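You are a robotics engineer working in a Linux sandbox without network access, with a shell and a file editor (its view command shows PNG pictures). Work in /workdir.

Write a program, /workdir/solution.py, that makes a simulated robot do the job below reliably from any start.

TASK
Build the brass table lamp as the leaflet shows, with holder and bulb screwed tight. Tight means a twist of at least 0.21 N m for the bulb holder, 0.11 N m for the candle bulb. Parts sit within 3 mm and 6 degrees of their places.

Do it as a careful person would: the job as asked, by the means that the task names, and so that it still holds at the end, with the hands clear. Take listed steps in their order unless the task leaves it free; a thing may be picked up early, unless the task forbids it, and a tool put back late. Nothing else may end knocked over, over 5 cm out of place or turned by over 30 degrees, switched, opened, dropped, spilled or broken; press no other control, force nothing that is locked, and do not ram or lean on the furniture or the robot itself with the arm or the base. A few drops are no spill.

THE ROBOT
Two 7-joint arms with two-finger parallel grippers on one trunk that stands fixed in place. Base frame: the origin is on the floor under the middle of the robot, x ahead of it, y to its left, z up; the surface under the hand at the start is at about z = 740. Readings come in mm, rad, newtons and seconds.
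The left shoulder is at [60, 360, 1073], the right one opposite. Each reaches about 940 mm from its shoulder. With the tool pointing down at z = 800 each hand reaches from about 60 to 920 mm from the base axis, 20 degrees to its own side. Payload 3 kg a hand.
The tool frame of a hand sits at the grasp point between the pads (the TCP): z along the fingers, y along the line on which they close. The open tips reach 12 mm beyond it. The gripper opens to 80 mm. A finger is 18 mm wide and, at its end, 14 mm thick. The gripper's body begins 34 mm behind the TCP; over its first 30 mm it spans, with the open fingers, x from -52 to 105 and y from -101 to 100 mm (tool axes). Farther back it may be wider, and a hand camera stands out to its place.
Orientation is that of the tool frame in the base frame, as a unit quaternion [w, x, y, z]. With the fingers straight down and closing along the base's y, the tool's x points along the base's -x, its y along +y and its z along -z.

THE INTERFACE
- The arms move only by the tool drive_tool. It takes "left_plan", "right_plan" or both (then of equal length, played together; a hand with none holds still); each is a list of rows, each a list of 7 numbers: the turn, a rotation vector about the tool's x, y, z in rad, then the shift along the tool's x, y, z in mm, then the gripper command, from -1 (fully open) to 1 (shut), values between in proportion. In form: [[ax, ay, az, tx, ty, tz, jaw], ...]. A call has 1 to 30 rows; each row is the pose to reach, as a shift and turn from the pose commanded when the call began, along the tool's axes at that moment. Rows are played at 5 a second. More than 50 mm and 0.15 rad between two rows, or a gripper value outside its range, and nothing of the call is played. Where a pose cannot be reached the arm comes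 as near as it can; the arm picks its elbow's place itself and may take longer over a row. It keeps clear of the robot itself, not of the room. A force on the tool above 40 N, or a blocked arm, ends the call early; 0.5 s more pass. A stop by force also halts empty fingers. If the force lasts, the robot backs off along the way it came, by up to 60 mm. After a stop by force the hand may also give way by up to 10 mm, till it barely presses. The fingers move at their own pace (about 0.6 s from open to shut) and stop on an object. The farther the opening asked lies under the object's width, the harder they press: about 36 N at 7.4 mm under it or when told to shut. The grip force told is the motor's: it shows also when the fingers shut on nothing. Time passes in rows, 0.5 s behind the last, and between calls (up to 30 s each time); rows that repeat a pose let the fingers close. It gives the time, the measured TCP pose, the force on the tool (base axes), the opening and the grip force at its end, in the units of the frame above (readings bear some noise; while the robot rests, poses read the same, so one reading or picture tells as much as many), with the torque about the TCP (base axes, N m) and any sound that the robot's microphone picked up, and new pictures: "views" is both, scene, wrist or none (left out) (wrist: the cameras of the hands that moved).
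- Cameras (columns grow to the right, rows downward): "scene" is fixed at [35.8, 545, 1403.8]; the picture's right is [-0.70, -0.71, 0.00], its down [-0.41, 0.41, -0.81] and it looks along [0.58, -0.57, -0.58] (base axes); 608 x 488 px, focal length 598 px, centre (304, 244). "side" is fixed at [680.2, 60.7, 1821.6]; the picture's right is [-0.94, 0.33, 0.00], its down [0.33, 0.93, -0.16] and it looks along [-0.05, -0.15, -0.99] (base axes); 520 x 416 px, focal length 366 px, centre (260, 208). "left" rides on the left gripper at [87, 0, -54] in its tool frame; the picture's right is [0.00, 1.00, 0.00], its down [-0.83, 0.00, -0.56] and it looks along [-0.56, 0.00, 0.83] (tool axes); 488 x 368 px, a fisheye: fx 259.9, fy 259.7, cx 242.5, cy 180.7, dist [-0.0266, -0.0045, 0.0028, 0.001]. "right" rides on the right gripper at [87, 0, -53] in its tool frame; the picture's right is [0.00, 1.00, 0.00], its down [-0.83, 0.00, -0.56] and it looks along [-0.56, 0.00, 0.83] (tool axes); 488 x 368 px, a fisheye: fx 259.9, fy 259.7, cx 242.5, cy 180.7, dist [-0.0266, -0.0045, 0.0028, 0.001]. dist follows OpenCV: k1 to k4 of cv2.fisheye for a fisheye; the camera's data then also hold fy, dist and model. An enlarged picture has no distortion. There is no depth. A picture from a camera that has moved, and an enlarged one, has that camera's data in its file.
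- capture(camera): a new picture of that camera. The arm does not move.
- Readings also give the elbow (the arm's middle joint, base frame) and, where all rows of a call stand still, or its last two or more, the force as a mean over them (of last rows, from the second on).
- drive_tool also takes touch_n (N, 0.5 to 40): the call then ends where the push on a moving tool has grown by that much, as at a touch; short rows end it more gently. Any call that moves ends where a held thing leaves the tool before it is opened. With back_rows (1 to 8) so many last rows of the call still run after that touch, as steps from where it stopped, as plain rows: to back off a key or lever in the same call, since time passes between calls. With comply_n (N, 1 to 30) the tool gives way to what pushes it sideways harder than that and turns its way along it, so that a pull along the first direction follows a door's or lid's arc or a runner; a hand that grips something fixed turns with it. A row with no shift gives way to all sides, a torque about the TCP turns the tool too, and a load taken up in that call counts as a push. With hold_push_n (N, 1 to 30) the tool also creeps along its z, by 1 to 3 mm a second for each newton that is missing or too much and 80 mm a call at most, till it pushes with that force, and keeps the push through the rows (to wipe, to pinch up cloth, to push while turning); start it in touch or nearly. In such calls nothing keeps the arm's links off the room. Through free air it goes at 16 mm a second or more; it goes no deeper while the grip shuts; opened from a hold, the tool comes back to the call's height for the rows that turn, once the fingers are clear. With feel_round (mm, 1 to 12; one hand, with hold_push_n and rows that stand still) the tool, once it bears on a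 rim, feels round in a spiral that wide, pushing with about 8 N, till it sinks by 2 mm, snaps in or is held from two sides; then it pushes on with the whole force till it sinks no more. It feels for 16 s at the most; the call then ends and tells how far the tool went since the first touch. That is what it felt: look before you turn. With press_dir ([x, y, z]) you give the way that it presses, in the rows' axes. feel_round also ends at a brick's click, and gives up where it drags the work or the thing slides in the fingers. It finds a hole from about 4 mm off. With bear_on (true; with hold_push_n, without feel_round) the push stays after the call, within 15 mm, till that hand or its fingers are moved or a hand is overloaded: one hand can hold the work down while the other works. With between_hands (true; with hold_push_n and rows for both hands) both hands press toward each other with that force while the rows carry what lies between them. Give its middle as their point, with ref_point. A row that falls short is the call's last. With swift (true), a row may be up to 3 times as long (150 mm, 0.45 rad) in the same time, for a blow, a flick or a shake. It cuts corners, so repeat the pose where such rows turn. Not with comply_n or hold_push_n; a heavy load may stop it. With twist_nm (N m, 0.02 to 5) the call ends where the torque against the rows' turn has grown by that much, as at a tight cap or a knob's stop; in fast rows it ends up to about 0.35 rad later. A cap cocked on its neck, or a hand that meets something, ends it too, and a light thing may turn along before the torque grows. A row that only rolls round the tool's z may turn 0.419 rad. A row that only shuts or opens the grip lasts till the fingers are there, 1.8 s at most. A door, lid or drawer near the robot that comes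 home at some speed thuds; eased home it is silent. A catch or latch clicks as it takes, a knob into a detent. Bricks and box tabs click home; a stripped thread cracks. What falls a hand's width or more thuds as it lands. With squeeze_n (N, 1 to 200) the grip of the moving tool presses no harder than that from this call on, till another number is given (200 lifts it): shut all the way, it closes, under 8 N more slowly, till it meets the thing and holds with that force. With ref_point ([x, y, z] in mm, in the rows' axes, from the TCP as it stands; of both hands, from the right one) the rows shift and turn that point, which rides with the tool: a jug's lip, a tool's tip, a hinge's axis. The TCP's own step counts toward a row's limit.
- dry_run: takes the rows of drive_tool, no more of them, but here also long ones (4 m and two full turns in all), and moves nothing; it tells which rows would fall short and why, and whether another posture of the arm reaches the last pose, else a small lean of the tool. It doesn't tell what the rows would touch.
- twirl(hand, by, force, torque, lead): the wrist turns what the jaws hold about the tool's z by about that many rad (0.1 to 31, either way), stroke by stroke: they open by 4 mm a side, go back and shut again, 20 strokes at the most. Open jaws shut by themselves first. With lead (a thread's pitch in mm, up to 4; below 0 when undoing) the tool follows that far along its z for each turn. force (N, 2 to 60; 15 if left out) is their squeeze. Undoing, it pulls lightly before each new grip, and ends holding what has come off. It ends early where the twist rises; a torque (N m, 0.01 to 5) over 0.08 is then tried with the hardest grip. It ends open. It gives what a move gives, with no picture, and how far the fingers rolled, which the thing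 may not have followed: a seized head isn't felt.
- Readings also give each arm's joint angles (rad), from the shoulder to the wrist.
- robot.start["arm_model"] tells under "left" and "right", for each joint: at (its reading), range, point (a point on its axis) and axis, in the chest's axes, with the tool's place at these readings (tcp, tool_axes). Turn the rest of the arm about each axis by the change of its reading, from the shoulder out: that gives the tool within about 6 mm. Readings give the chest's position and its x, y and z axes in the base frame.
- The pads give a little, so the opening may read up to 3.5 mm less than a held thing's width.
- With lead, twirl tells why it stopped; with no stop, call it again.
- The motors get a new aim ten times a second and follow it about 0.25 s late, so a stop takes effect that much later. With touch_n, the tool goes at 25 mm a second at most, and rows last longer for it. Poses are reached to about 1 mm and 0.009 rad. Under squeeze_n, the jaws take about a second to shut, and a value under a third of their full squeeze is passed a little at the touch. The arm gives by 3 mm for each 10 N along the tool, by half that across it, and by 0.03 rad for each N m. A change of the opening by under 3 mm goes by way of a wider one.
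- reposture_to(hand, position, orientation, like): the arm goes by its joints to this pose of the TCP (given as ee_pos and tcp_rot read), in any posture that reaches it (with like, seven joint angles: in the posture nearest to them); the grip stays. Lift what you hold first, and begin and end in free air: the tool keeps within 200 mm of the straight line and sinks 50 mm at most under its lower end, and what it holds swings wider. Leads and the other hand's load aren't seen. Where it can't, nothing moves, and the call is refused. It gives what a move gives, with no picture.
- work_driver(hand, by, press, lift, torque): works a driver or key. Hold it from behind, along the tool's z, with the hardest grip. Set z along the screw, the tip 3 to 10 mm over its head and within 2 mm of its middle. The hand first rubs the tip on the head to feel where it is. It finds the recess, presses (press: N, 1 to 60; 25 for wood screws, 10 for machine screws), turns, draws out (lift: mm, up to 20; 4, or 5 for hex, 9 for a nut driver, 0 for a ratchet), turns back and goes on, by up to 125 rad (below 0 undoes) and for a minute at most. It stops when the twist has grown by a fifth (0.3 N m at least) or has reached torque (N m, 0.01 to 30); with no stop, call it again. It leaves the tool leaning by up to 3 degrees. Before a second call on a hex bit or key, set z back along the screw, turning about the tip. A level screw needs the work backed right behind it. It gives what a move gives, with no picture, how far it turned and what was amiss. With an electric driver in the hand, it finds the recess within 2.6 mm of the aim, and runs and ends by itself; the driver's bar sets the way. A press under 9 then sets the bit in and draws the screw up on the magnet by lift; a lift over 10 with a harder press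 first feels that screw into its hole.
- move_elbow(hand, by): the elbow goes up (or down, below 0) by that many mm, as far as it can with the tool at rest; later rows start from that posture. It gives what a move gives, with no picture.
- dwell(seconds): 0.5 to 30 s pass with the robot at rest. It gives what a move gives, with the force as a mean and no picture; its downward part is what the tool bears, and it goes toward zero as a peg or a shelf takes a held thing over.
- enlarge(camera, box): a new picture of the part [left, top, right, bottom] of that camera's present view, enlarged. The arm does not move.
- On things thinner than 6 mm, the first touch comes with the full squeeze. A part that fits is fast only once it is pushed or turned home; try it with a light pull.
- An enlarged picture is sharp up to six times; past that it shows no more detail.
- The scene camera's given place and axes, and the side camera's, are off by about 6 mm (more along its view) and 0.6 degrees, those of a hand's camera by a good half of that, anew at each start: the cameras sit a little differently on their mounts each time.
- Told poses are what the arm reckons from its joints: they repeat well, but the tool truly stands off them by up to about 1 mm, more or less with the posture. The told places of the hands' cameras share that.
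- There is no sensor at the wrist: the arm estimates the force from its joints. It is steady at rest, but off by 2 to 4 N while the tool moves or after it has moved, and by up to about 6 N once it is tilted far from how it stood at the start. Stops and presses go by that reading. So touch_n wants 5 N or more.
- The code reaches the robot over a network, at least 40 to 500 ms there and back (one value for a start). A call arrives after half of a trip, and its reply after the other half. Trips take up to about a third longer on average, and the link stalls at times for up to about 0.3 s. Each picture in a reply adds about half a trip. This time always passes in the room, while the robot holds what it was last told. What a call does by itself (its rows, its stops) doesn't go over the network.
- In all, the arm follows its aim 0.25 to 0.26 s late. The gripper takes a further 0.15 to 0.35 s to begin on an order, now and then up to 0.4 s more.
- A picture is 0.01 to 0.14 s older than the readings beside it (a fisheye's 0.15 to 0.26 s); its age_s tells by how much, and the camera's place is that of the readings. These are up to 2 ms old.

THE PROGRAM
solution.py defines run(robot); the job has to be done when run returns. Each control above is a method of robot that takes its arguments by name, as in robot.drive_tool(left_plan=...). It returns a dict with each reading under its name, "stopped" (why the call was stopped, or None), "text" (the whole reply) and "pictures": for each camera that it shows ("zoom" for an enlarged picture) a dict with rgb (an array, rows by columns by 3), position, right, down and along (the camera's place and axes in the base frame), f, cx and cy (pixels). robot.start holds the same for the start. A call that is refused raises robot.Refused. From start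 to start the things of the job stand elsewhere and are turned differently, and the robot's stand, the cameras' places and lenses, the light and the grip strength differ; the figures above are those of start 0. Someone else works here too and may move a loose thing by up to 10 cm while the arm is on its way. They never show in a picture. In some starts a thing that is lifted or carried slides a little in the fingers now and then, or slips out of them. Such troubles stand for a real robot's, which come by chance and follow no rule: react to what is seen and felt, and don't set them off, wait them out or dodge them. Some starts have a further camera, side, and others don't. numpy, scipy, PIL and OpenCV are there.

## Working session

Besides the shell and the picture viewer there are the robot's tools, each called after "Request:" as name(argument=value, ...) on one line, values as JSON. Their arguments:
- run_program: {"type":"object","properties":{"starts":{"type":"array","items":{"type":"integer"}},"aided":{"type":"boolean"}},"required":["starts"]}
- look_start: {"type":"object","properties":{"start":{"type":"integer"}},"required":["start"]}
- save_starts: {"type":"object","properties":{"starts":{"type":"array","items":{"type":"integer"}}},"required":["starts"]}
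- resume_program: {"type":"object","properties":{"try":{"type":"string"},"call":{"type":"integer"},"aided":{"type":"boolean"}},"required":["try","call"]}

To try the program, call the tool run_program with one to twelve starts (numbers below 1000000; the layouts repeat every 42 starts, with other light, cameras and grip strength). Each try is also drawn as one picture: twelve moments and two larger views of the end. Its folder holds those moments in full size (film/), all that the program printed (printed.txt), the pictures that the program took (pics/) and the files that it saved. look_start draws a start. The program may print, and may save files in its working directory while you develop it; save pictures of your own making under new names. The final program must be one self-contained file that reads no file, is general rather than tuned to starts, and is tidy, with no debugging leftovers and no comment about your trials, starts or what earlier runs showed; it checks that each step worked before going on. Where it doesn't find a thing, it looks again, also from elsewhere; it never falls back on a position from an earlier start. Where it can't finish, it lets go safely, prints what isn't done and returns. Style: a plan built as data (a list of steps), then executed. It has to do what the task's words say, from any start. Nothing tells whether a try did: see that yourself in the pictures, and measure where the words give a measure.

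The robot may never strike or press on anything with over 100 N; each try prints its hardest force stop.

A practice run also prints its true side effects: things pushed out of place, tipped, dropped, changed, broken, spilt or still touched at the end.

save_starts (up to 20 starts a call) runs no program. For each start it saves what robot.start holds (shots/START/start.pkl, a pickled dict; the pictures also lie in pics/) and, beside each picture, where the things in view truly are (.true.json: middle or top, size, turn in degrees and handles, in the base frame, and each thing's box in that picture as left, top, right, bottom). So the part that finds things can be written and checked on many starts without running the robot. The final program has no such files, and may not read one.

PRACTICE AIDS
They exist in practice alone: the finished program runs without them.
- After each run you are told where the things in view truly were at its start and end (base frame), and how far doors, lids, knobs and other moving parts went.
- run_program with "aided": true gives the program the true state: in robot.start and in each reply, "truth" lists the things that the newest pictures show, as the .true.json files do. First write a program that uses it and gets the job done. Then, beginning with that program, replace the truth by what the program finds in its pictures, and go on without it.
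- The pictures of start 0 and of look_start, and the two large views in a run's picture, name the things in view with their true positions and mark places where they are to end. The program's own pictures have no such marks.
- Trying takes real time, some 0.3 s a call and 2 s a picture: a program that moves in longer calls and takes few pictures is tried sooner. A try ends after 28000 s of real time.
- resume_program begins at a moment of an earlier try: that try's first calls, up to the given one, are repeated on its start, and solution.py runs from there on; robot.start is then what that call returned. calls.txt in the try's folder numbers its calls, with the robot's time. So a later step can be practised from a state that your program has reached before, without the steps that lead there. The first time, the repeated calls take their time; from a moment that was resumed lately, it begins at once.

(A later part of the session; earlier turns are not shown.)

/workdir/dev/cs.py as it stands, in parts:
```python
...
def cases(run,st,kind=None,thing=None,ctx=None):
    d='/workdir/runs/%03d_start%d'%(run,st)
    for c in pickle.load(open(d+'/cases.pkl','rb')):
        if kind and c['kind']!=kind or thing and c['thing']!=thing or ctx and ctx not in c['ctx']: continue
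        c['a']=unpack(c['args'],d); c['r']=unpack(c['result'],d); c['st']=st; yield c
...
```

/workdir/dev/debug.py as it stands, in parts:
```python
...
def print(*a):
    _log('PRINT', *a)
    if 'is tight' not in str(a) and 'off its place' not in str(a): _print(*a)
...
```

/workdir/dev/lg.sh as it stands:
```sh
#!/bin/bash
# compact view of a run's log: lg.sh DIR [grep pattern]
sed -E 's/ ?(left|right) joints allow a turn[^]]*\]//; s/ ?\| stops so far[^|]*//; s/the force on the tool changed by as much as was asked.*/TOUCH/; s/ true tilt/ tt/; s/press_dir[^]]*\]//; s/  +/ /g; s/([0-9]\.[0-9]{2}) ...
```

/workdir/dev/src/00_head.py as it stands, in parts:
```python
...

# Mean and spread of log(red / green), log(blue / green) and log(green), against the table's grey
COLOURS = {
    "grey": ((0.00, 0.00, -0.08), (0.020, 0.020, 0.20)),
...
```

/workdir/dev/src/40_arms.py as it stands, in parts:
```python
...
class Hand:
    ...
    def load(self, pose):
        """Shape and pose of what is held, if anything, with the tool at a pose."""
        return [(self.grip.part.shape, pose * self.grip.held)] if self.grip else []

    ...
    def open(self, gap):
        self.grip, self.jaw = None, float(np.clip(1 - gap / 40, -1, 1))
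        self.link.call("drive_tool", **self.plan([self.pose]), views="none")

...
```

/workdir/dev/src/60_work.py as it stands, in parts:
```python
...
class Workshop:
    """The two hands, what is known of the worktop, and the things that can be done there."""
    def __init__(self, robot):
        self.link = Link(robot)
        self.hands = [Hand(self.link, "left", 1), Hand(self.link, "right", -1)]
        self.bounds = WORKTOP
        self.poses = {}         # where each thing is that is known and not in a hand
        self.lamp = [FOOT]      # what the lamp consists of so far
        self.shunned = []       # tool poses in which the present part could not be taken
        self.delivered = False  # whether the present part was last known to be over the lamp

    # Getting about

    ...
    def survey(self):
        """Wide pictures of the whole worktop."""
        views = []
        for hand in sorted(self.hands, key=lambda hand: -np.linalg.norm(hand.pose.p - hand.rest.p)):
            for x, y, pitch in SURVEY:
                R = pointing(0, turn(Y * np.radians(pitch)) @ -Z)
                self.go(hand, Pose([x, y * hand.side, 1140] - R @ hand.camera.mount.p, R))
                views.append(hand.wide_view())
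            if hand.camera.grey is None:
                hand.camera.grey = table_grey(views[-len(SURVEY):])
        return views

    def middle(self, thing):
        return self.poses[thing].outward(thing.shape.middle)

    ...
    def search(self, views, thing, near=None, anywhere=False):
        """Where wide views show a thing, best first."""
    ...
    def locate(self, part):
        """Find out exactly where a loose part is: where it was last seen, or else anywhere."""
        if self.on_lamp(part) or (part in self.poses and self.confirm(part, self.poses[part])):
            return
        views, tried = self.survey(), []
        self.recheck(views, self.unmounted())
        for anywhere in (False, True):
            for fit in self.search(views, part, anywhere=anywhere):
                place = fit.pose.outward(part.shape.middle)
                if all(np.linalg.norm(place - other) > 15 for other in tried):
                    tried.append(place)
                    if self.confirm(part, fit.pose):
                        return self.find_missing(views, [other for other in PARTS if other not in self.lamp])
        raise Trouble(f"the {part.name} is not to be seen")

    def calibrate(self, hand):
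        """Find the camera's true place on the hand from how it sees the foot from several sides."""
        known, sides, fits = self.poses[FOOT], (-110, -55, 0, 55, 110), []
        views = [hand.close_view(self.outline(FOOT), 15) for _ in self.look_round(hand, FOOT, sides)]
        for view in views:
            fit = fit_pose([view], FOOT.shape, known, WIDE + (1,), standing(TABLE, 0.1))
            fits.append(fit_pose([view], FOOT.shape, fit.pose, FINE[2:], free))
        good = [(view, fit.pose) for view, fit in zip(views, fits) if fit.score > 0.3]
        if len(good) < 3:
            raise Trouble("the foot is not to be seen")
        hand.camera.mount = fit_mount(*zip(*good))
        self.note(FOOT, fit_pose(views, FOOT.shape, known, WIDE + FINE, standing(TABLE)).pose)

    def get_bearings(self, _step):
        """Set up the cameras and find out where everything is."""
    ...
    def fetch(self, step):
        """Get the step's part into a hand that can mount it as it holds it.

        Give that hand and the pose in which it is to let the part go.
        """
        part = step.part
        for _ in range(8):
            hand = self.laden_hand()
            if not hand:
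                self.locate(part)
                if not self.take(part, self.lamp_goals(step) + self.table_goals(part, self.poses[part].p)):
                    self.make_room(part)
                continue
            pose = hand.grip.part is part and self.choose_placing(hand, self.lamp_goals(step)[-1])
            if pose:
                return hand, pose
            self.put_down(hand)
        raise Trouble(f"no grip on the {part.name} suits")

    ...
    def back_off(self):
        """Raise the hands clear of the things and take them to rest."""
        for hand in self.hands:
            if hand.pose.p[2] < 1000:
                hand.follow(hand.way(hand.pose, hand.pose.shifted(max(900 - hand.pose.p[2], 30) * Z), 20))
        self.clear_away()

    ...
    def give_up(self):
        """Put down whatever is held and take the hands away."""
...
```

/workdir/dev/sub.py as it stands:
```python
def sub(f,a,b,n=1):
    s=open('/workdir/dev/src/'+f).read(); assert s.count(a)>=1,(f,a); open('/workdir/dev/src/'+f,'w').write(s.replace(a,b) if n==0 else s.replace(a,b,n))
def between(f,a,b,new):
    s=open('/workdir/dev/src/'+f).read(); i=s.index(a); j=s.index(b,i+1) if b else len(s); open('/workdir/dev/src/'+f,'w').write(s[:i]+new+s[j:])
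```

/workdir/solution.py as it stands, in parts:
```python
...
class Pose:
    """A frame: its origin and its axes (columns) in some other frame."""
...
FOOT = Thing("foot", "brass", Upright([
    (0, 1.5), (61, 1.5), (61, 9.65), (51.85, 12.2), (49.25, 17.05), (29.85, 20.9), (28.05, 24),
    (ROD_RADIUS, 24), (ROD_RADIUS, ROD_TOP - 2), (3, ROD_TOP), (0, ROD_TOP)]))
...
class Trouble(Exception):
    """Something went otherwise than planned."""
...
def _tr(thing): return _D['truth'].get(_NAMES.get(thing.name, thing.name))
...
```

Request:
run_program(starts=[126,127,128,129,130,132,135,138,139,141,144,148], aided=true)

```text
start 126: the program ran to its end; ended at 1066 s after 577 calls; force stops 0; side effects: none; picture: runs/026_start126/film.png
truly, at the start (base frame, mm): lamp foot middle [567.0, -7.0, 821.0], turned -104.0 degrees; lamp collar middle [473.0, 160.0, 751.0], turned 171.0 degrees; fluted column middle [602.0, 216.0, 778.0], turned -129.0 degrees; china bead middle [705.0, 37.0, 753.0], turned -159.0 degrees; wooden sleeve middle [458.0, -27.0, 750.0], turned 20.0 degrees; brass cup middle [504.0, -339.0, 753.0], turned 123.0 degrees; glass chimney middle [672.0, -172.0, 806.0], turned -173.0 degrees; pleated shade middle [720.0, -299.0, 797.0], turned 104.0 degrees; bulb holder middle [572.0, -221.0, 770.0], turned -39.0 degrees; candle bulb middle [477.0, -132.0, 775.0], turned -179.0 degrees; peg board middle [636.0, 228.0, 751.0], turned -91.0 degrees; parts board middle [648.0, -255.0, 754.0], turned -89.0 degrees
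truly, at the end (base frame, mm): lamp foot middle [565.0, -12.0, 821.0], turned -110.0 degrees; lamp collar middle [565.0, -12.0, 775.0], turned 162.0 degrees; fluted column middle [565.0, -11.0, 814.0], turned -156.0 degrees; china bead middle [565.0, -11.0, 855.0], turned -172.0 degrees; wooden sleeve middle [566.0, -12.0, 878.0], turned 33.0 degrees; brass cup middle [566.0, -12.0, 895.0], turned -159.0 degrees; glass chimney middle [565.0, -12.0, 948.0], turned -153.0 degrees; pleated shade middle [565.0, -12.0, 981.0], turned 141.0 degrees; bulb holder middle [565.0, -12.0, 912.0], turned -56.0 degrees; candle bulb middle [565.0, -12.0, 951.0], turned -167.0 degrees
Slide the cup on, open side up: the cup has slipped from the fingers.
The lamp is built.

start 127: the program ran to its end; ended at 1177 s after 540 calls; force stops 0; side effects: none; picture: runs/026_start127/film.png
truly, at the start (base frame, mm): lamp foot middle [506.0, 3.0, 821.0], turned 32.0 degrees; lamp collar middle [707.0, 240.0, 751.0], turned 49.0 degrees; fluted column middle [686.0, 162.0, 768.0], turned 37.0 degrees; china bead middle [564.0, 393.0, 753.0], turned -43.0 degrees; wooden sleeve middle [592.0, 318.0, 750.0], turned 64.0 degrees; brass cup middle [396.0, -183.0, 747.0], turned -102.0 degrees; glass chimney middle [681.0, -50.0, 796.0], turned 7.0 degrees; pleated shade middle [607.0, -282.0, 797.0], turned -9.0 degrees; bulb holder middle [619.0, -165.0, 770.0], turned -148.0 degrees; candle bulb middle [475.0, -363.0, 775.0], turned -3.0 degrees; parts board middle [590.0, -215.0, 754.0], turned -90.0 degrees; peg board middle [550.0, 200.0, 751.0], turned -90.0 degrees
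truly, at the end (base frame, mm): lamp foot middle [506.0, 4.0, 821.0], turned 30.0 degrees; lamp collar middle [506.0, 4.0, 775.0], turned -60.0 degrees; fluted column middle [506.0, 4.0, 814.0], turned 18.0 degrees; china bead middle [507.0, 4.0, 855.0], turned -87.0 degrees; wooden sleeve middle [507.0, 4.0, 878.0], turned 29.0 degrees; brass cup middle [507.0, 4.0, 895.0], turned -95.0 degrees; glass chimney middle [506.0, 4.0, 948.0], turned 16.0 degrees; pleated shade middle [505.0, 4.0, 981.0], turned 18.0 degrees; bulb holder middle [506.0, 4.0, 912.0], turned -149.0 degrees
The lamp is built.

start 128: the program ran to its end; ended at 1207 s after 617 calls; force stops 0; side effects: none; picture: runs/026_start128/film.png
truly, at the start (base frame, mm): lamp foot middle [680.0, 18.0, 821.0], turned 154.0 degrees; lamp collar middle [492.0, 219.0, 751.0], turned 60.0 degrees; fluted column middle [720.0, 267.0, 753.0], turned -91.0 degrees; china bead middle [613.0, 349.0, 753.0], turned 5.0 degrees; wooden sleeve middle [429.0, -15.0, 750.0], turned -92.0 degrees; brass cup middle [538.0, -37.0, 747.0], turned 83.0 degrees; glass chimney middle [461.0, 52.0, 796.0], turned -61.0 degrees; pleated shade middle [693.0, -342.0, 796.0], turned -3.0 degrees; bulb holder middle [768.0, -82.0, 755.0], turned -31.0 degrees; candle bulb middle [572.0, -379.0, 775.0], turned -101.0 degrees; parts board middle [629.0, -225.0, 754.0], turned -88.0 degrees; peg board middle [600.0, 200.0, 751.0], turned -90.0 degrees
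truly, at the end (base frame, mm): lamp foot middle [680.0, 18.0, 821.0], turned 152.0 degrees; lamp collar middle [680.0, 18.0, 775.0], turned -14.0 degrees; fluted column middle [680.0, 19.0, 814.0], turned -144.0 degrees; china bead middle [680.0, 19.0, 855.0], turned -26.0 degrees; wooden sleeve middle [680.0, 18.0, 878.0], turned -145.0 degrees; brass cup middle [680.0, 19.0, 895.0], turned 81.0 degrees; glass chimney middle [680.0, 19.0, 948.0], turned -62.0 degrees; pleated shade middle [681.0, 19.0, 981.0], turned -16.0 degrees; bulb holder middle [680.0, 18.0, 912.0], turned 54.0 degrees; candle bulb middle [680.0, 18.0, 951.0], turned -62.0 degrees
Screw the bulb holder tight: the bulb holder has slipped from the fingers.
The lamp is built.

start 129: the program ran to its end; ended at 1212 s after 646 calls; force stops 0; side effects: none; picture: runs/026_start129/film.png
truly, at the start (base frame, mm): lamp foot middle [714.0, -75.0, 821.0], turned 96.0 degrees; lamp collar middle [578.0, 233.0, 751.0], turned 170.0 degrees; fluted column middle [451.0, 109.0, 768.0], turned 146.0 degrees; china bead middle [809.0, 53.0, 753.0], turned -49.0 degrees; wooden sleeve middle [436.0, -57.0, 750.0], turned 166.0 degrees; brass cup middle [794.0, -210.0, 757.0], turned -86.0 degrees; glass chimney middle [639.0, -191.0, 806.0], turned 18.0 degrees; pleated shade middle [764.0, -330.0, 797.0], turned 89.0 degrees; bulb holder middle [504.0, -158.0, 760.0], turned 93.0 degrees; candle bulb middle [509.0, -315.0, 775.0], turned -70.0 degrees; parts board middle [703.0, -286.0, 754.0], turned -89.0 degrees; peg board middle [650.0, 100.0, 751.0], turned -90.0 degrees
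truly, at the end (base frame, mm): lamp foot middle [714.0, -75.0, 821.0], turned 95.0 degrees; lamp collar middle [714.0, -75.0, 775.0], turned 146.0 degrees; fluted column middle [715.0, -75.0, 814.0], turned 105.0 degrees; china bead middle [714.0, -76.0, 855.0], turned -83.0 degrees; wooden sleeve middle [714.0, -75.0, 878.0], turned 118.0 degrees; brass cup middle [714.0, -76.0, 895.0], turned -68.0 degrees; glass chimney middle [714.0, -75.0, 948.0], turned 18.0 degrees; pleated shade middle [715.0, -74.0, 981.0], turned 101.0 degrees; bulb holder middle [714.0, -75.0, 912.0], turned 83.0 degrees
Slide the collar onto the rod: the collar has slipped from the fingers.
Slide the sleeve on: the sleeve has slipped from the fingers.
The lamp is built.

start 130: the program ran to its end; ended at 1167 s after 541 calls; force stops 0; side effects: none; picture: runs/026_start130/film.png
truly, at the start (base frame, mm): lamp foot middle [597.0, 4.0, 821.0], turned 108.0 degrees; lamp collar middle [623.0, 333.0, 751.0], turned 0.0 degrees; fluted column middle [347.0, 131.0, 753.0], turned -87.0 degrees; china bead middle [472.0, 342.0, 753.0], turned -168.0 degrees; wooden sleeve middle [612.0, 223.0, 750.0], turned 14.0 degrees; brass cup middle [371.0, -23.0, 747.0], turned 143.0 degrees; glass chimney middle [515.0, -167.0, 806.0], turned 93.0 degrees; pleated shade middle [662.0, -404.0, 793.0], turned 55.0 degrees; bulb holder middle [347.0, -238.0, 760.0], turned -22.0 degrees; candle bulb middle [754.0, -257.0, 775.0], turned -4.0 degrees; peg board middle [469.0, 199.0, 751.0], turned -90.0 degrees; parts board middle [614.0, -260.0, 754.0], turned -88.0 degrees
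truly, at the end (base frame, mm): lamp foot middle [596.0, 4.0, 821.0], turned 107.0 degrees; lamp collar middle [596.0, 4.0, 775.0], turned -31.0 degrees; fluted column middle [596.0, 3.0, 814.0], turned 52.0 degrees; china bead middle [596.0, 3.0, 855.0], turned 167.0 degrees; wooden sleeve middle [597.0, 4.0, 878.0], turned -14.0 degrees; brass cup middle [597.0, 4.0, 895.0], turned 162.0 degrees; glass chimney middle [596.0, 3.0, 948.0], turned 105.0 degrees; pleated shade middle [596.0, 4.0, 981.0], turned 51.0 degrees; bulb holder middle [596.0, 4.0, 912.0], turned -19.0 degrees; candle bulb middle [596.0, 4.0, 951.0], turned 25.0 degrees; peg board middle [469.0, 199.0, 751.0], turned -90.0 degrees
The lamp is built.

start 132: the program ran to its end; ended at 1139 s after 517 calls; force stops 0; side effects: none; picture: runs/026_start132/film.png
truly, at the start (base frame, mm): lamp foot middle [586.0, 60.0, 821.0], turned -178.0 degrees; lamp collar middle [371.0, 9.0, 751.0], turned -131.0 degrees; fluted column middle [539.0, 414.0, 753.0], turned 165.0 degrees; china bead middle [742.0, 54.0, 753.0], turned 83.0 degrees; wooden sleeve middle [449.0, 30.0, 750.0], turned 160.0 degrees; brass cup middle [637.0, -59.0, 757.0], turned 145.0 degrees; glass chimney middle [426.0, 133.0, 796.0], turned 67.0 degrees; pleated shade middle [625.0, -202.0, 797.0], turned 113.0 degrees; bulb holder middle [630.0, -342.0, 760.0], turned 175.0 degrees; candle bulb middle [775.0, -74.0, 775.0], turned 68.0 degrees; parts board middle [640.0, -165.0, 754.0], turned -90.0 degrees; peg board middle [577.0, 277.0, 751.0], turned -100.0 degrees
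truly, at the end (base frame, mm): lamp foot middle [586.0, 60.0, 821.0], turned -178.0 degrees; lamp collar middle [585.0, 60.0, 775.0], turned -122.0 degrees; fluted column middle [585.0, 60.0, 814.0], turned -168.0 degrees; china bead middle [586.0, 60.0, 855.0], turned 73.0 degrees; wooden sleeve middle [587.0, 60.0, 878.0], turned 147.0 degrees; brass cup middle [586.0, 61.0, 895.0], turned 154.0 degrees; glass chimney middle [586.0, 60.0, 948.0], turned 66.0 degrees; pleated shade middle [587.0, 60.0, 981.0], turned 133.0 degrees; bulb holder middle [586.0, 60.0, 912.0], turned 179.0 degrees; candle bulb middle [586.0, 60.0, 951.0], turned 78.0 degrees; peg board middle [577.0, 277.0, 751.0], turned -100.0 degrees
The lamp is built.

start 135: the program ran to its end; ended at 1615 s after 674 calls; force stops 0; side effects: none; picture: runs/026_start135/film.png
truly, at the start (base frame, mm): lamp foot middle [609.0, -80.0, 821.0], turned -22.0 degrees; lamp collar middle [759.0, -4.0, 751.0], turned -44.0 degrees; fluted column middle [656.0, 265.0, 768.0], turned -82.0 degrees; china bead middle [470.0, 222.0, 753.0], turned -41.0 degrees; wooden sleeve middle [693.0, 59.0, 750.0], turned -101.0 degrees; brass cup middle [373.0, -165.0, 747.0], turned -21.0 degrees; glass chimney middle [355.0, -262.0, 796.0], turned 114.0 degrees; pleated shade middle [672.0, -505.0, 793.0], turned -154.0 degrees; bulb holder middle [516.0, -201.0, 760.0], turned 1.0 degrees; candle bulb middle [717.0, -290.0, 785.0], turned -71.0 degrees; peg board middle [600.0, 100.0, 751.0], turned -90.0 degrees; parts board middle [667.0, -359.0, 754.0], turned -89.0 degrees
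truly, at the end (base frame, mm): lamp foot middle [662.0, -157.0, 821.0], turned -27.0 degrees; lamp collar middle [662.0, -157.0, 775.0], turned 10.0 degrees; fluted column middle [662.0, -157.0, 814.0], turned -45.0 degrees; china bead middle [663.0, -158.0, 855.0], turned 26.0 degrees; wooden sleeve middle [662.0, -158.0, 878.0], turned -40.0 degrees; brass cup middle [662.0, -158.0, 895.0], turned -40.0 degrees; glass chimney middle [661.0, -157.0, 948.0], turned 174.0 degrees; pleated shade middle [661.0, -157.0, 981.0], turned 179.0 degrees; bulb holder middle [662.0, -157.0, 912.0], turned -32.0 degrees; candle bulb middle [662.0, -157.0, 951.0], turned -75.0 degrees
Find the foot and the parts: the foot is not to be seen.
Slide the collar onto the rod: the collar has slipped from the fingers.
The lamp is built.

start 138: the program ran to its end; ended at 1226 s after 541 calls; force stops 0; side effects: none; picture: runs/026_start138/film.png
truly, at the start (base frame, mm): lamp foot middle [633.0, 47.0, 821.0], turned -166.0 degrees; lamp collar middle [779.0, 151.0, 751.0], turned 48.0 degrees; fluted column middle [784.0, 43.0, 768.0], turned 105.0 degrees; china bead middle [505.0, 191.0, 753.0], turned -90.0 degrees; wooden sleeve middle [705.0, 267.0, 760.0], turned -69.0 degrees; brass cup middle [572.0, -89.0, 757.0], turned -54.0 degrees; glass chimney middle [473.0, -300.0, 796.0], turned 120.0 degrees; pleated shade middle [735.0, -195.0, 797.0], turned -90.0 degrees; bulb holder middle [815.0, -18.0, 760.0], turned -41.0 degrees; candle bulb middle [711.0, -297.0, 775.0], turned -169.0 degrees; peg board middle [650.0, 250.0, 751.0], turned -90.0 degrees; parts board middle [690.0, -165.0, 754.0], turned -90.0 degrees
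truly, at the end (base frame, mm): lamp foot middle [634.0, 47.0, 821.0], turned -168.0 degrees; lamp collar middle [634.0, 46.0, 775.0], turned 31.0 degrees; fluted column middle [634.0, 47.0, 814.0], turned 53.0 degrees; china bead middle [634.0, 46.0, 855.0], turned -102.0 degrees; wooden sleeve middle [634.0, 47.0, 878.0], turned -103.0 degrees; brass cup middle [634.0, 47.0, 895.0], turned -66.0 degrees; glass chimney middle [633.0, 47.0, 948.0], turned 151.0 degrees; pleated shade middle [633.0, 48.0, 981.0], turned -70.0 degrees; bulb holder middle [634.0, 47.0, 912.0], turned -69.0 degrees; candle bulb middle [634.0, 47.0, 951.0], turned -145.0 degrees
The lamp is built.

start 139: the program ran to its end; ended at 1036 s after 510 calls; force stops 0; side effects: none; picture: runs/026_start139/film.png
truly, at the start (base frame, mm): lamp foot middle [359.0, 23.0, 821.0], turned -139.0 degrees; lamp collar middle [372.0, 172.0, 751.0], turned 57.0 degrees; fluted column middle [732.0, 154.0, 768.0], turned 89.0 degrees; china bead middle [578.0, 267.0, 763.0], turned 82.0 degrees; wooden sleeve middle [521.0, 63.0, 750.0], turned -166.0 degrees; brass cup middle [694.0, -67.0, 756.0], turned 125.0 degrees; glass chimney middle [644.0, 29.0, 796.0], turned 77.0 degrees; pleated shade middle [642.0, -248.0, 797.0], turned 22.0 degrees; bulb holder middle [556.0, -6.0, 760.0], turned 9.0 degrees; candle bulb middle [401.0, -209.0, 775.0], turned 78.0 degrees; peg board middle [550.0, 250.0, 751.0], turned -90.0 degrees; parts board middle [605.0, -176.0, 754.0], turned -94.0 degrees
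truly, at the end (base frame, mm): lamp foot middle [359.0, 23.0, 821.0], turned -140.0 degrees; lamp collar middle [358.0, 24.0, 775.0], turned 36.0 degrees; fluted column middle [358.0, 24.0, 814.0], turned 49.0 degrees; china bead middle [359.0, 24.0, 855.0], turned 43.0 degrees; wooden sleeve middle [359.0, 23.0, 878.0], turned 163.0 degrees; brass cup middle [359.0, 23.0, 895.0], turned 137.0 degrees; glass chimney middle [359.0, 22.0, 948.0], turned 47.0 degrees; pleated shade middle [359.0, 22.0, 981.0], turned 62.0 degrees; bulb holder middle [359.0, 23.0, 912.0], turned 18.0 degrees; candle bulb middle [359.0, 23.0, 951.0], turned 108.0 degrees; peg board middle [550.0, 250.0, 751.0], turned -90.0 degrees
The lamp is built.

start 141: the program ran to its end; ended at 1080 s after 546 calls; force stops 0; side effects: none; picture: runs/026_start141/film.png
truly, at the start (base frame, mm): lamp foot middle [384.0, 58.0, 821.0], turned -23.0 degrees; lamp collar middle [380.0, 201.0, 751.0], turned 85.0 degrees; fluted column middle [666.0, 63.0, 768.0], turned -25.0 degrees; china bead middle [411.0, 346.0, 753.0], turned -113.0 degrees; wooden sleeve middle [681.0, 243.0, 750.0], turned 22.0 degrees; brass cup middle [434.0, -113.0, 747.0], turned 93.0 degrees; glass chimney middle [626.0, 31.0, 765.0], turned 1.0 degrees; pleated shade middle [646.0, -226.0, 797.0], turned 77.0 degrees; bulb holder middle [548.0, 65.0, 760.0], turned 12.0 degrees; candle bulb middle [722.0, -43.0, 775.0], turned -56.0 degrees; parts board middle [590.0, -165.0, 754.0], turned -90.0 degrees; peg board middle [550.0, 250.0, 751.0], turned -90.0 degrees; leaflet middle [870.0, -10.0, 873.0], turned -92.0 degrees
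truly, at the end (base frame, mm): lamp foot middle [384.0, 58.0, 821.0], turned -25.0 degrees; lamp collar middle [384.0, 58.0, 775.0], turned 76.0 degrees; fluted column middle [384.0, 59.0, 814.0], turned -91.0 degrees; china bead middle [383.0, 58.0, 855.0], turned -151.0 degrees; wooden sleeve middle [384.0, 58.0, 878.0], turned -2.0 degrees; brass cup middle [383.0, 59.0, 895.0], turned 170.0 degrees; glass chimney middle [384.0, 59.0, 948.0], turned 27.0 degrees; pleated shade middle [383.0, 59.0, 981.0], turned 117.0 degrees; bulb holder middle [384.0, 58.0, 912.0], turned 151.0 degrees; candle bulb middle [384.0, 58.0, 951.0], turned 12.0 degrees; peg board middle [550.0, 250.0, 751.0], turned -90.0 degrees
The lamp is built.

start 144: the program ran to its end; ended at 1148 s after 603 calls; force stops 0; side effects: none; picture: runs/026_start144/film.png
truly, at the start (base frame, mm): lamp foot middle [590.0, -50.0, 821.0], turned -90.0 degrees; lamp collar middle [745.0, -56.0, 751.0], turned -178.0 degrees; fluted column middle [376.0, 124.0, 768.0], turned 105.0 degrees; china bead middle [713.0, 223.0, 753.0], turned 160.0 degrees; wooden sleeve middle [378.0, 179.0, 750.0], turned -179.0 degrees; brass cup middle [456.0, 32.0, 747.0], turned 71.0 degrees; glass chimney middle [775.0, -89.0, 765.0], turned -43.0 degrees; pleated shade middle [509.0, -405.0, 792.0], turned 164.0 degrees; bulb holder middle [691.0, -252.0, 770.0], turned -159.0 degrees; candle bulb middle [472.0, -246.0, 775.0], turned -94.0 degrees; parts board middle [641.0, -261.0, 754.0], turned -87.0 degrees; peg board middle [600.0, 150.0, 751.0], turned -90.0 degrees; leaflet middle [916.0, 67.0, 873.0], turned -85.0 degrees
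truly, at the end (base frame, mm): lamp foot middle [590.0, -50.0, 821.0], turned -91.0 degrees; lamp collar middle [590.0, -50.0, 775.0], turned 110.0 degrees; fluted column middle [590.0, -51.0, 814.0], turned 103.0 degrees; china bead middle [590.0, -50.0, 855.0], turned 109.0 degrees; wooden sleeve middle [590.0, -50.0, 878.0], turned 167.0 degrees; brass cup middle [590.0, -50.0, 895.0], turned 60.0 degrees; glass chimney middle [590.0, -50.0, 948.0], turned 67.0 degrees; pleated shade middle [591.0, -49.0, 981.0], turned -172.0 degrees; bulb holder middle [590.0, -50.0, 912.0], turned -153.0 degrees; candle bulb middle [590.0, -50.0, 951.0], turned -74.0 degrees
Slide the collar onto the rod: the collar is not where it was.
The lamp is built.

start 148: the program ran to its end; ended at 1236 s after 590 calls; force stops 0; side effects: none; picture: runs/026_start148/film.png
truly, at the start (base frame, mm): lamp foot middle [661.0, 58.0, 821.0], turned -90.0 degrees; lamp collar middle [687.0, 397.0, 751.0], turned 62.0 degrees; fluted column middle [604.0, 246.0, 778.0], turned 116.0 degrees; china bead middle [533.0, 54.0, 753.0], turned -75.0 degrees; wooden sleeve middle [784.0, 126.0, 750.0], turned 76.0 degrees; brass cup middle [399.0, -153.0, 747.0], turned 111.0 degrees; glass chimney middle [758.0, -16.0, 765.0], turned 170.0 degrees; pleated shade middle [798.0, -279.0, 793.0], turned 97.0 degrees; bulb holder middle [421.0, 19.0, 760.0], turned 150.0 degrees; candle bulb middle [620.0, -340.0, 775.0], turned -32.0 degrees; parts board middle [657.0, -208.0, 754.0], turned -89.0 degrees; peg board middle [603.0, 239.0, 751.0], turned -97.0 degrees
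truly, at the end (base frame, mm): lamp foot middle [662.0, 60.0, 821.0], turned -94.0 degrees; lamp collar middle [662.0, 60.0, 775.0], turned 18.0 degrees; fluted column middle [663.0, 60.0, 814.0], turned 93.0 degrees; china bead middle [662.0, 60.0, 855.0], turned -100.0 degrees; wooden sleeve middle [662.0, 60.0, 878.0], turned -39.0 degrees; brass cup middle [662.0, 60.0, 895.0], turned 115.0 degrees; glass chimney middle [662.0, 60.0, 948.0], turned -50.0 degrees; pleated shade middle [663.0, 61.0, 981.0], turned 173.0 degrees; bulb holder middle [662.0, 60.0, 912.0], turned 127.0 degrees; candle bulb middle [662.0, 60.0, 951.0], turned -3.0 degrees
Slide the cup on, open side up: the cup has slipped from the fingers.
The lamp is built.
```

```bash
cd /workdir; for s in 126 127 128 129 130 132 135 138 139 141 144 148; do echo -n "$s: "; grep -o "tight at [0-9.]*" runs/026_start$s/log.txt | tr '\n' ' '; echo " feel: $(grep -c feel_round runs/026_start$s/log.txt) dry: $(grep -c '   dry' runs/026_start$s/log.txt) "; done; dev/lg.sh runs/026_start135 'foot|calibr|survey|drive|PRINT' 130 | head -32; cd dev; cat > t43.py <<'E'
from cs import *
# when did the foot truly move?
run=int(sys.argv[1])
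for st in map(int,sys.argv[2:]):
    last=None;out=[]
    for c in pickle.load(open('/workdir/runs/%03d_start%d/cases.pkl'%(run,st),'rb')):
        if c['thing']=='foot' and c['truth']:
            t=np.r_[c['truth']['centre'][:2],c['truth']['yaw']]
            if last is not None and (np.abs(t-last)>[1.5,1.5,2.5]).any(): out.append('%d %s %s'%(c['n'],c['ctx'][1:2],t-last))
            last=t
    print(st,out)
E
python3 t43.py 26 126 127 128 129 130 132 135 138 139 141 144 148; python3 t43.py 25 21 23 27 29 30 33 34 35 38 40
```

```text
126: tight at 0.43 tight at 0.38  feel: 0 dry: 0 
127: tight at 0.54 tight at 0.41  feel: 0 dry: 0 
128: tight at 0.56 tight at 0.52  feel: 0 dry: 0 
129: tight at 0.48 tight at 0.43  feel: 0 dry: 0 
130: tight at 0.48 tight at 0.33  feel: 0 dry: 8 
132: tight at 0.49 tight at 0.39  feel: 0 dry: 0 
135: tight at 0.47 tight at 0.45  feel: 0 dry: 0 
138: tight at 0.57 tight at 0.36  feel: 0 dry: 0 
139: tight at 0.48 tight at 0.43  feel: 0 dry: 0 
141: tight at 0.42 tight at 0.40  feel: 0 dry: 0 
144: tight at 0.34 tight at 0.36  feel: 0 dry: 0 
148: tight at 0.42 tight at 0.39  feel: 0 dry: 0 
 0 0.0 do Find the foot and the parts
 5 10.3 survey
 23 43.2 sightings 0.4s score 0.68 foot at [606.4 -80. 819. ] tilt 0.0 | err [-2.6 0. -2. ] tt 0
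 23 43.2 calibrate right
 40 81.9 fit_pose 0.1s score 0.05 foot at [612.5 -87.6 804. ] tilt 0.0 | err [-49.5 70.4 -17. ] tt 0
 40 81.9 fit_pose 0.0s score 0.03 foot at [611.6 -87.3 805. ] tilt 0.2 | err [-50.4 70.7 -16. ] tt 0
 40 81.9 fit_pose 0.1s score 0.04 foot at [609.2 -79.8 812.7] tilt 0.0 | err [-52.8 78.2 -8.3] tt 0
 40 81.9 fit_pose 0.0s score 0.02 foot at [609.6 -79.9 813.2] tilt 0.8 | err [-52.4 78.1 -7.8] tt 0
 40 81.9 fit_pose 0.1s score 0.04 foot at [609.2 -76.8 824. ] tilt 0.0 | err [-52.8 81.2 3. ] tt 0
 40 81.9 fit_pose 0.0s score 0.02 foot at [609. -76.7 823.9] tilt 0.3 | err [-53. 81.3 2.9] tt 0
 40 81.9 fit_pose 0.1s score 0.03 foot at [602.8 -73.2 806.1] tilt 0.0 | err [-59.2 84.8 -14.9] tt 0
 40 81.9 fit_pose 0.0s score 0.02 foot at [602.4 -72.4 804.9] tilt 0.2 | err [-59.6 85.6 -16.1] tt 0
 40 81.9 fit_pose 0.1s score 0.02 foot at [603.6 -84.1 813.2] tilt 0.0 | err [-58.4 73.9 -7.8] tt 0
 40 81.9 fit_pose 0.0s score 0.01 foot at [604. -84.1 814. ] tilt 0.1 | err [-58. 73.9 -7. ] tt 0
 40 81.9 PRINT Find the foot and the parts: the foot is not to be seen.
 44 96.0 survey
 62 128.9 sightings 0.4s score 0.66 foot at [ 661.7 -158.9 819. ] tilt 0.0 | err [-0.3 -0.9 -2. ] tt 0
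 62 128.9 calibrate right
 77 165.2 fit_pose 0.1s score 0.76 foot at [ 661.4 -158.9 821.2] tilt 0.0 | err [-0.6 -0.9 0.2] tt 0
 77 165.2 fit_pose 0.0s score 0.64 foot at [ 661.5 -158.7 821.3] tilt 0.3 | err [-0.5 -0.7 0.3] tt 0
 77 165.2 fit_pose 0.1s score 0.75 foot at [ 662.2 -159.2 821.3] tilt 0.0 | err [ 0.2 -1.2 0.3] tt 0
 77 165.2 fit_pose 0.0s score 0.66 foot at [ 661.9 -159. 821.5] tilt 0.4 | err [-0.1 -1. 0.5] tt 0
 77 165.2 fit_pose 0.1s score 0.73 foot at [ 662.8 -158.8 821.2] tilt 0.0 | err [ 0.8 -0.8 0.2] tt 0
 77 165.2 fit_pose 0.0s score 0.63 foot at [ 662.3 -158.9 821.5] tilt 0.5 | err [ 0.3 -0.9 0.5] tt 0
 77 165.2 fit_pose 0.1s score 0.79 foot at [ 662.6 -157.8 820.7] tilt 0.0 | err [ 0.6 0.2 -0.3] tt 0
 77 165.2 fit_pose 0.0s score 0.69 foot at [ 662.3 -158.1 820.9] tilt 0.4 | err [ 0.3 -0.1 -0.1] tt 0
 77 165.2 fit_pose 0.1s score 0.81 foot at [ 660.8 -157.6 820. ] tilt 0.0 | err [-1.2 0.4 -1. ] tt 0
 77 165.2 fit_pose 0.0s score 0.62 foot at [ 660.7 -158. 820.1] tilt 0.4 | err [-1.3 0. -0.9] tt 0
 77 165.2 fit_pose 0.4s score 0.64 foot at [ 661.8 -158.5 820.5] tilt 0.0 | err [-0.2 -0.5 -0.5] tt 0
 77 165.2 calibrate left
 95 201.4 fit_pose 0.1s score 0.73 foot at [ 657.3 -157.8 825.8] tilt 0.0 | err [-4.7 0.2 4.8] tt 0
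 95 201.4 fit_pose 0.0s score 0.60 foot at [ 656.9 -157.9 826. ] tilt 0.4 | err [-5.1 0.1 5. ] tt 0
126 ["413 ['inspect'] [-1. -5. -6.]"]
127 []
128 []
129 []
130 []
132 []
135 ["40 ['calibrate'] [ 53. -78.  -3.]"]
138 []
139 []
141 []
144 []
148 ["433 ['inspect'] [ 1.  2. -3.]"]
21 []
23 []
27 []
29 []
30 ["411 ['inspect'] [ 1.  2. -3.]"]
33 []
34 []
35 ["467 ['inspect'] [ 0.  4. -6.]"]
38 ["415 ['inspect'] [-1.  1. -3.]"]
40 []
```

```bash
cd /workdir/dev; cat > t44.py <<'E'
import re,sys,glob
for d in sorted(glob.glob('/workdir/runs/02[56]_start*')):
    if d.endswith('t8'): continue
    rows=[];out=[]
    for l in open(d+'/log.txt'):
        m=re.search(r'nudge (\S+) \S+ part (\S+) foot (\S+) holder (\S+) tool (\S+)',l)
        if m: rows.append([float(x) for x in m.groups()])
        m=re.search(r'The (.*) is tight at (\S+)',l)
        if m:
            k=2 if 'holder' in m[1] else 3
            rel=[(rows[0][1]-rows[0][k]-(r[1]-r[k])+180)%360-180 for r in rows]
            out.append('%s [%s] foot%+.0f'%(m[2],' '.join('%.0f'%x for x in rel),rows[0][2]-rows[-1][2])); rows=[]
    print(d[-3:],' | '.join(out))
E
python3 t44.py
```

```text
t21 0.49 [0 1 1 2 2 2 3 4 6 6] foot+1 | 0.42 [0 2 3 5 6 6 7 6 6] foot+0
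t23 0.46 [0 1 2 2 3 5 8] foot+0 | 0.40 [0 2 4 6 6 7 7 7] foot+2
t27 0.44 [0 2 5 7 9 11 11 12 12 12 12 13] foot+0 | 0.34 [0 3 5 6 6 5 6 6 6 5 6 6] foot+0
t29 0.50 [0 2 5 7 9 12] foot+0 | 0.52 [0 2 4 6 7 8] foot+0
t30 0.47 [0 3 5 8 10 12 14 16] foot+2 | 0.47 [0 2 4 6 7 7 7] foot+0
t33 0.50 [0 2 5 6 6 6 6 7 7 8 9 11] foot+1 | 0.40 [0 2 3 5 7 8 8 8] foot+0
t34 0.52 [0 3 5 8 11 13] foot+1 | 0.42 [0 2 4 5 6 6] foot+0
t35 0.36 [0 3 6 8 8 8 8 8 8 8 8 8 8 9 9 10 11 11 12 12 11 12 12 12] foot+5 | 0.36 [0 1 2 3 2 2 2 3] foot+0
t38 0.51 [0 3 5 8 9 10] foot+2 | 0.40 [0 2 3 5 6 5] foot+0
t40 0.59 [0 0 1 3 5 8] foot+0 | 0.42 [0 2 4 6 8 7 7] foot+1
126 0.43 [0 3 6 8 8 9 8 9 9 9 8 9] foot+6 | 0.38 [0 2 4 6 8 9 10 9 9 9] foot+0
127 0.54 [0 2 5 7 9 10] foot+0 | 0.41 [0 1 3 5 7 8 7 8 8 7] foot+0
128 0.56 [0 3 6 9 12 15] foot+0 | 0.52 [0 2 4 5 4 5] foot+0
129 0.48 [0 3 6 9 12 14 17] foot+0 | 0.43 [0 1 4 5 5 6] foot+0
130 0.48 [0 0 0 3 5 8 10 12] foot+0 | 0.33 [0 2 4 6 8 9 8 9 9 9 9 8] foot+0
132 0.49 [0 2 4 7 10 11] foot+0 | 0.39 [0 2 4 6 8 8 7] foot+0
135 0.47 [0 3 6 8 9 9 11 13] foot+0 | 0.45 [0 1 4 5 7 8 8 9 8] foot+1
138 0.57 [0 1 3 5 7 9] foot+0 | 0.36 [0 2 4 6 7 7 7 8 7 7] foot+0
139 0.48 [0 3 6 9 12 13] foot+1 | 0.43 [0 1 3 5 5 5 5] foot+0
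141 0.42 [0 0 0 1 4 5 7 9 9 10 10 10] foot+1 | 0.40 [0 2 4 5 7 7 8 7 7 7 7] foot+0
144 0.34 [0 3 5 7 8 9 9 9 9 9 9 10] foot+0 | 0.36 [0 2 4 5 7 9 9] foot+1
148 0.42 [0 1 1 2 5 7 10 12 14 15 18 20] foot+2 | 0.39 [0 2 4 4 4 4 4 4 4] foot+0
```

```bash
cd /workdir/dev; cat > t45.py <<'E'
import re,sys,glob
w=lambda a:(a+180)%360-180
for d in sorted(glob.glob('/workdir/runs/02[56]_start*')):
    if d.endswith('t8'): continue
    H=[];B=[];rows=H;idle=[];I=[]
    for l in open(d+'/log.txt'):
        m=re.search(r'nudge (\S+) \S+ part (\S+) foot (\S+) holder (\S+) tool (\S+)',l)
        if m: rows.append([float(x) for x in m.groups()])
        elif 'nudge' in l and rows is H: idle.append(float(l.split()[3]))
        if 'holder is tight' in l: rows=B
    h0=H[0][3]-H[0][2]; i=sum(idle[2:6])/4
    print(d[-3:],'holder: end %.0f, at bulb start %.0f end %.0f |'%tuple(w(h0-(r[3]-r[2])) for r in (H[-1],B[0],B[-1])),'idle %.2f'%i,' '.join('%.0f'%(100*(r[0]-i)) for r in H))
E
python3 t45.py; grep -h twirl ../runs/026_start128/log.txt | cut -c1-330
```

```text
t21 holder: end 6, at bulb start 6 end 8 | idle -0.01 47 41 40 22 38 23 42 49 47 53
t23 holder: end 8, at bulb start 8 end 10 | idle -0.21 22 34 44 42 41 38 59
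t27 holder: end 13, at bulb start 13 end 15 | idle -0.20 2 35 42 44 46 39 37 31 34 38 20 15
t29 holder: end 12, at bulb start 12 end 12 | idle -0.22 32 39 39 46 55 51
t30 holder: end 16, at bulb start 16 end 19 | idle 0.03 35 44 29 35 32 33 55 52
t33 holder: end 11, at bulb start 12 end 12 | idle -0.06 22 37 48 29 32 28 50 27 38 50 46 53
t34 holder: end 13, at bulb start 13 end 14 | idle 0.00 45 43 39 42 63 51
t35 holder: end 12, at bulb start 12 end 13 | idle -0.05 20 30 23 25 22 21 26 23 19 21 23 20 15 17 36 44 27 17 10 22 11 -3 14 15
t38 holder: end 10, at bulb start 10 end 11 | idle -0.01 44 36 47 57 44 54
t40 holder: end 8, at bulb start 8 end 10 | idle 0.03 28 10 36 54 60 62
126 holder: end 9, at bulb start 9 end 11 | idle 0.05 44 40 43 48 37 29 29 24 21 22 15 15
127 holder: end 10, at bulb start 9 end 11 | idle -0.04 25 40 51 48 60 55
128 holder: end 15, at bulb start 14 end 15 | idle 0.03 28 35 51 44 64 59
129 holder: end 17, at bulb start 17 end 19 | idle 0.07 16 16 29 32 46 47 51
130 holder: end 12, at bulb start 12 end 14 | idle 0.06 26 3 29 27 40 50 48 47
132 holder: end 11, at bulb start 12 end 13 | idle 0.06 28 42 45 41 52 55
135 holder: end 13, at bulb start 13 end 16 | idle 0.00 32 35 41 45 42 42 49 49
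138 holder: end 9, at bulb start 9 end 12 | idle -0.06 13 32 67 47 57 51
139 holder: end 13, at bulb start 13 end 14 | idle 0.02 32 30 31 39 50 53
141 holder: end 10, at bulb start 10 end 12 | idle 0.14 12 6 15 40 40 45 38 43 32 30 16 8
144 holder: end 10, at bulb start 10 end 9 | idle 0.02 22 19 22 26 38 27 36 12 24 24 12 12
148 holder: end 20, at bulb start 19 end 20 | idle 0.04 12 -0 8 15 15 23 26 30 50 46 26 44
 434  814.9    twirl {'hand': 'left', 'by': 15, 'force': 15, 'lead': 1.25, 'torque': 0.25} [679.6, 18.1, 926.9] F [-1.5, 1.0, 0.3] gap 45.6 fingers rolled: 14.992 | strokes: 6
 435  873.8    twirl {'hand': 'left', 'by': 15, 'force': 15, 'lead': 1.25, 'torque': 0.25} [679.7, 17.7, 925.5] F [-1.0, 1.0, 0.7] gap 46.1 fingers rolled: 10.018 | strokes: 6 | stopped: the twist at the wrist rose to the torque asked for
 501 1009.7    twirl {'hand': 'right', 'by': 15, 'force': 15, 'lead': 2.9, 'torque': 0.15} [679.8, 18.3, 960.1] F [-0.1, 0.2, 0.0] gap 48.7 fingers rolled: 14.992 | strokes: 6
 502 1045.6    twirl {'hand': 'right', 'by': 15, 'force': 15, 'lead': 2.9, 'torque': 0.15} [679.7, 18.3, 958.7] F [0.3, -0.4, -0.7] gap 48.5 fingers rolled: 3.386 | strokes: 4 | stopped: the twist at the wrist rose to the torque asked for
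```

```bash
cd /workdir; cat runs/02[156]_start*/log.txt | grep -E "drive_tool|twirl|reposture" | sed -E 's/.* gap [0-9.]+ ?//; s/[0-9.-]+/N/g' | cut -c1-150 | sort | uniq -c | sort -rn | head -24; grep -l -i "crack" runs/*/log.txt | head
```

```text
    396 
    124 stopped in row N (right hand): the force on the tool changed by as much as was asked; the commanded pose now lies on the row's line, as far along as t
     84 stopped in row N (left hand): the force on the tool changed by as much as was asked; the commanded pose now lies on the row's line, as far along as th
     64 fingers rolled: N | strokes: N | stopped: the twist at the wrist rose to the torque asked for
     64 fingers rolled: N | strokes: N
     22 heard: thud
      7 stopped in row N (right hand): the held thing left the tool; the commanded pose is now the measured one
      6 stopped in row N (left hand): the held thing left the tool; the commanded pose is now the measured one
      4 the right forearm leant on something, up to N N
      3 the left forearm leant on something, up to N N
      3 heard: thud | stopped in row N (right hand): the held thing left the tool; the commanded pose is now the measured one
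      1 the left tool went since the first touch: [N, N, N] | stopped in row N (left hand): it sank and bears again, or is held from two sides; the commanded 
      1 stopped in row N (left hand): the force on the tool passed its limit at N N (the readings are from after the stop); the commanded pose is now the meas
      1 left hand out of reach, approached as far as the arm can: row N (row N: joint N at its end (N is at the shoulder); short by N mm and N rad)
```

```bash
cd /workdir; grep -c "leant on" runs/02[156]_start*/log.txt | grep -v ":0"; grep "passed its limit" runs/02[156]_start*/log.txt | cut -c1-160; for f in runs/02[56]_start*/log.txt; do awk -v f=$f '/ do /{s=$0} /let_go|put_down|measure_foot|grasp/{a=$3} /heard: thud/{split(s,x," "); print substr(f,6,14), x[6], "after", a, ($0~/left the tool/?"SLIP":"")}' $f; done | awk '{print $2,$3,$4,$5}' | sort | uniq -c; dev/lg.sh runs/021_start20 . 170 | grep -B12 -A4 "passed its limit" | grep -v "fit_pose\|match_"
```

```text
runs/021_start41/log.txt:7
runs/021_start20/log.txt: 295  546.6    drive_tool {} [494.8, 385.6, 784.5] F [-0.1, -2.0, 1.5] gap 0.0 stopped in row 5 (left hand): the force on the tool pass
     15 collar after let_go 
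      1 collar after measure_foot SLIP
      1 column after let_go 
      2 cup after measure_foot SLIP
 270 502.7 recheck 
 270 502.7 sightings 1.0s score 0.60 bead at [494.2 385. 762.9] tilt 90.0 | err [-1.8 0. 5.9] tt 94
 270 502.7 confirm bead 
 271 508.1 unwind
 272 509.2 unwound right [ 380. -439.6 1100.1] [-12. -41. -2. 152. -1. 69. -13.]
 284 521.5 identify 6.2s score 0.61 bead at [495.7 384.7 756.4] tilt 94.4 | err [-0.3 -0.3 -0.6] tt 94
 284 521.5 recheck 
 284 521.5 grasp bead 
 285 521.5 pick 1.7s left [495.2 385.9 759.1] yaw -67 lean 24 held [0. 0. 3.] [53.8 0. ] open 50 gaps [4.2 6. 7.2]
 289 536.7 sink 
 290 538.8 sunk [495.3 385.7 759.1] True short 0.0 F [ 0.5 -1.9 0.6]
 295 546.6 drive_tool {} [494.8, 385.6, 784.5] F [-0.1, -2.0, 1.5] gap 0.0 stopped in row 5 (left hand): the force on the tool passed its limit at 40 N (the readings are 
 296 548.0 PRINT Slide the bead on: the bead has slipped from the fingers.
 296 548.0 back_off
 298 554.5 unwind
 299 556.2 unwound left [ 379.8 440.3 1099.8] [-13. -41. -1. 152. -1. 69. -14.]
```

```bash
cd /workdir/dev; export OMP_NUM_THREADS=1; cat > /tmp/e.py <<'E'
import sys; sys.path.insert(0,'/workdir/dev')
from sub import *
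sub('00_head.py','''
# Mean and spread''','''SURVEY_SHIFTS = (0, 80, -80)                        # outward, for looking again from elsewhere

# Mean and spread''')
sub('60_work.py','''        self.delivered = False  # whether the present part was last known to be over the lamp
''','''        self.delivered = False  # whether the present part was last known to be over the lamp
        self.misses = 0         # how often, in the present step, a thing was looked for in vain
''')
sub('60_work.py','''        """Wide pictures of the whole worktop."""
        views = []
''','''        """Wide pictures of the whole worktop; after each search in vain, from other places."""
        views, shift = [], SURVEY_SHIFTS[self.misses % len(SURVEY_SHIFTS)]
''')
sub('60_work.py','''Pose([x, y * hand.side, 1140] - R''','''Pose([x, (y + shift) * hand.side, 1140] - R''')
sub('60_work.py','''    def middle(self, thing):''','''    def missed(self, thing):
        self.misses += 1
        return Trouble(f"the {thing.name} is not to be seen")

    def middle(self, thing):''')
sub('60_work.py','''raise Trouble(f"the {part.name} is not to be seen")''','''raise self.missed(part)''')
sub('60_work.py','''raise Trouble("the foot is not to be seen")''','''raise self.missed(FOOT)''',0)
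sub('60_work.py','''        for _ in range(8):
            try:
                self.back_off()''','''        self.misses = 0
        for _ in range(8):
            try:
                self.back_off()''')
E
python3 /tmp/e.py; python3 lint.py | grep '^[0-9]'; grep -n "missed\|misses" src/60_work.py
cat > shift.py <<'E'


def _run(robot):
    w = Workshop(robot)
    for m in (1, 2):
        w.misses = m
        try:
            w.back_off(); w.get_bearings(None)
        except Trouble as e: print('T', e)
        errs = {t.name[-6:]: round(float(np.linalg.norm(w.middle(t)[:2] - _tr(t)['centre'][:2]))) if t in w.poses and _tr(t) else '?' for t in _ALL}
        print(m, [int(v) for b in w.bounds for v in b], {k: v for k, v in errs.items() if v == '?' or v > 8})
    w.give_up()
E
./build.sh debug; cat shift.py >> ../solution.py; python3 -m py_compile ../solution.py
```

```text
36:        self.misses = 0         # how often, in the present step, a thing was looked for in vain
110:        views, shift = [], SURVEY_SHIFTS[self.misses % len(SURVEY_SHIFTS)]
120:    def missed(self, thing):
121:        self.misses += 1
227:        raise self.missed(part)
238:            raise self.missed(FOOT)
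250:            raise self.missed(FOOT)
533:        self.misses = 0
```

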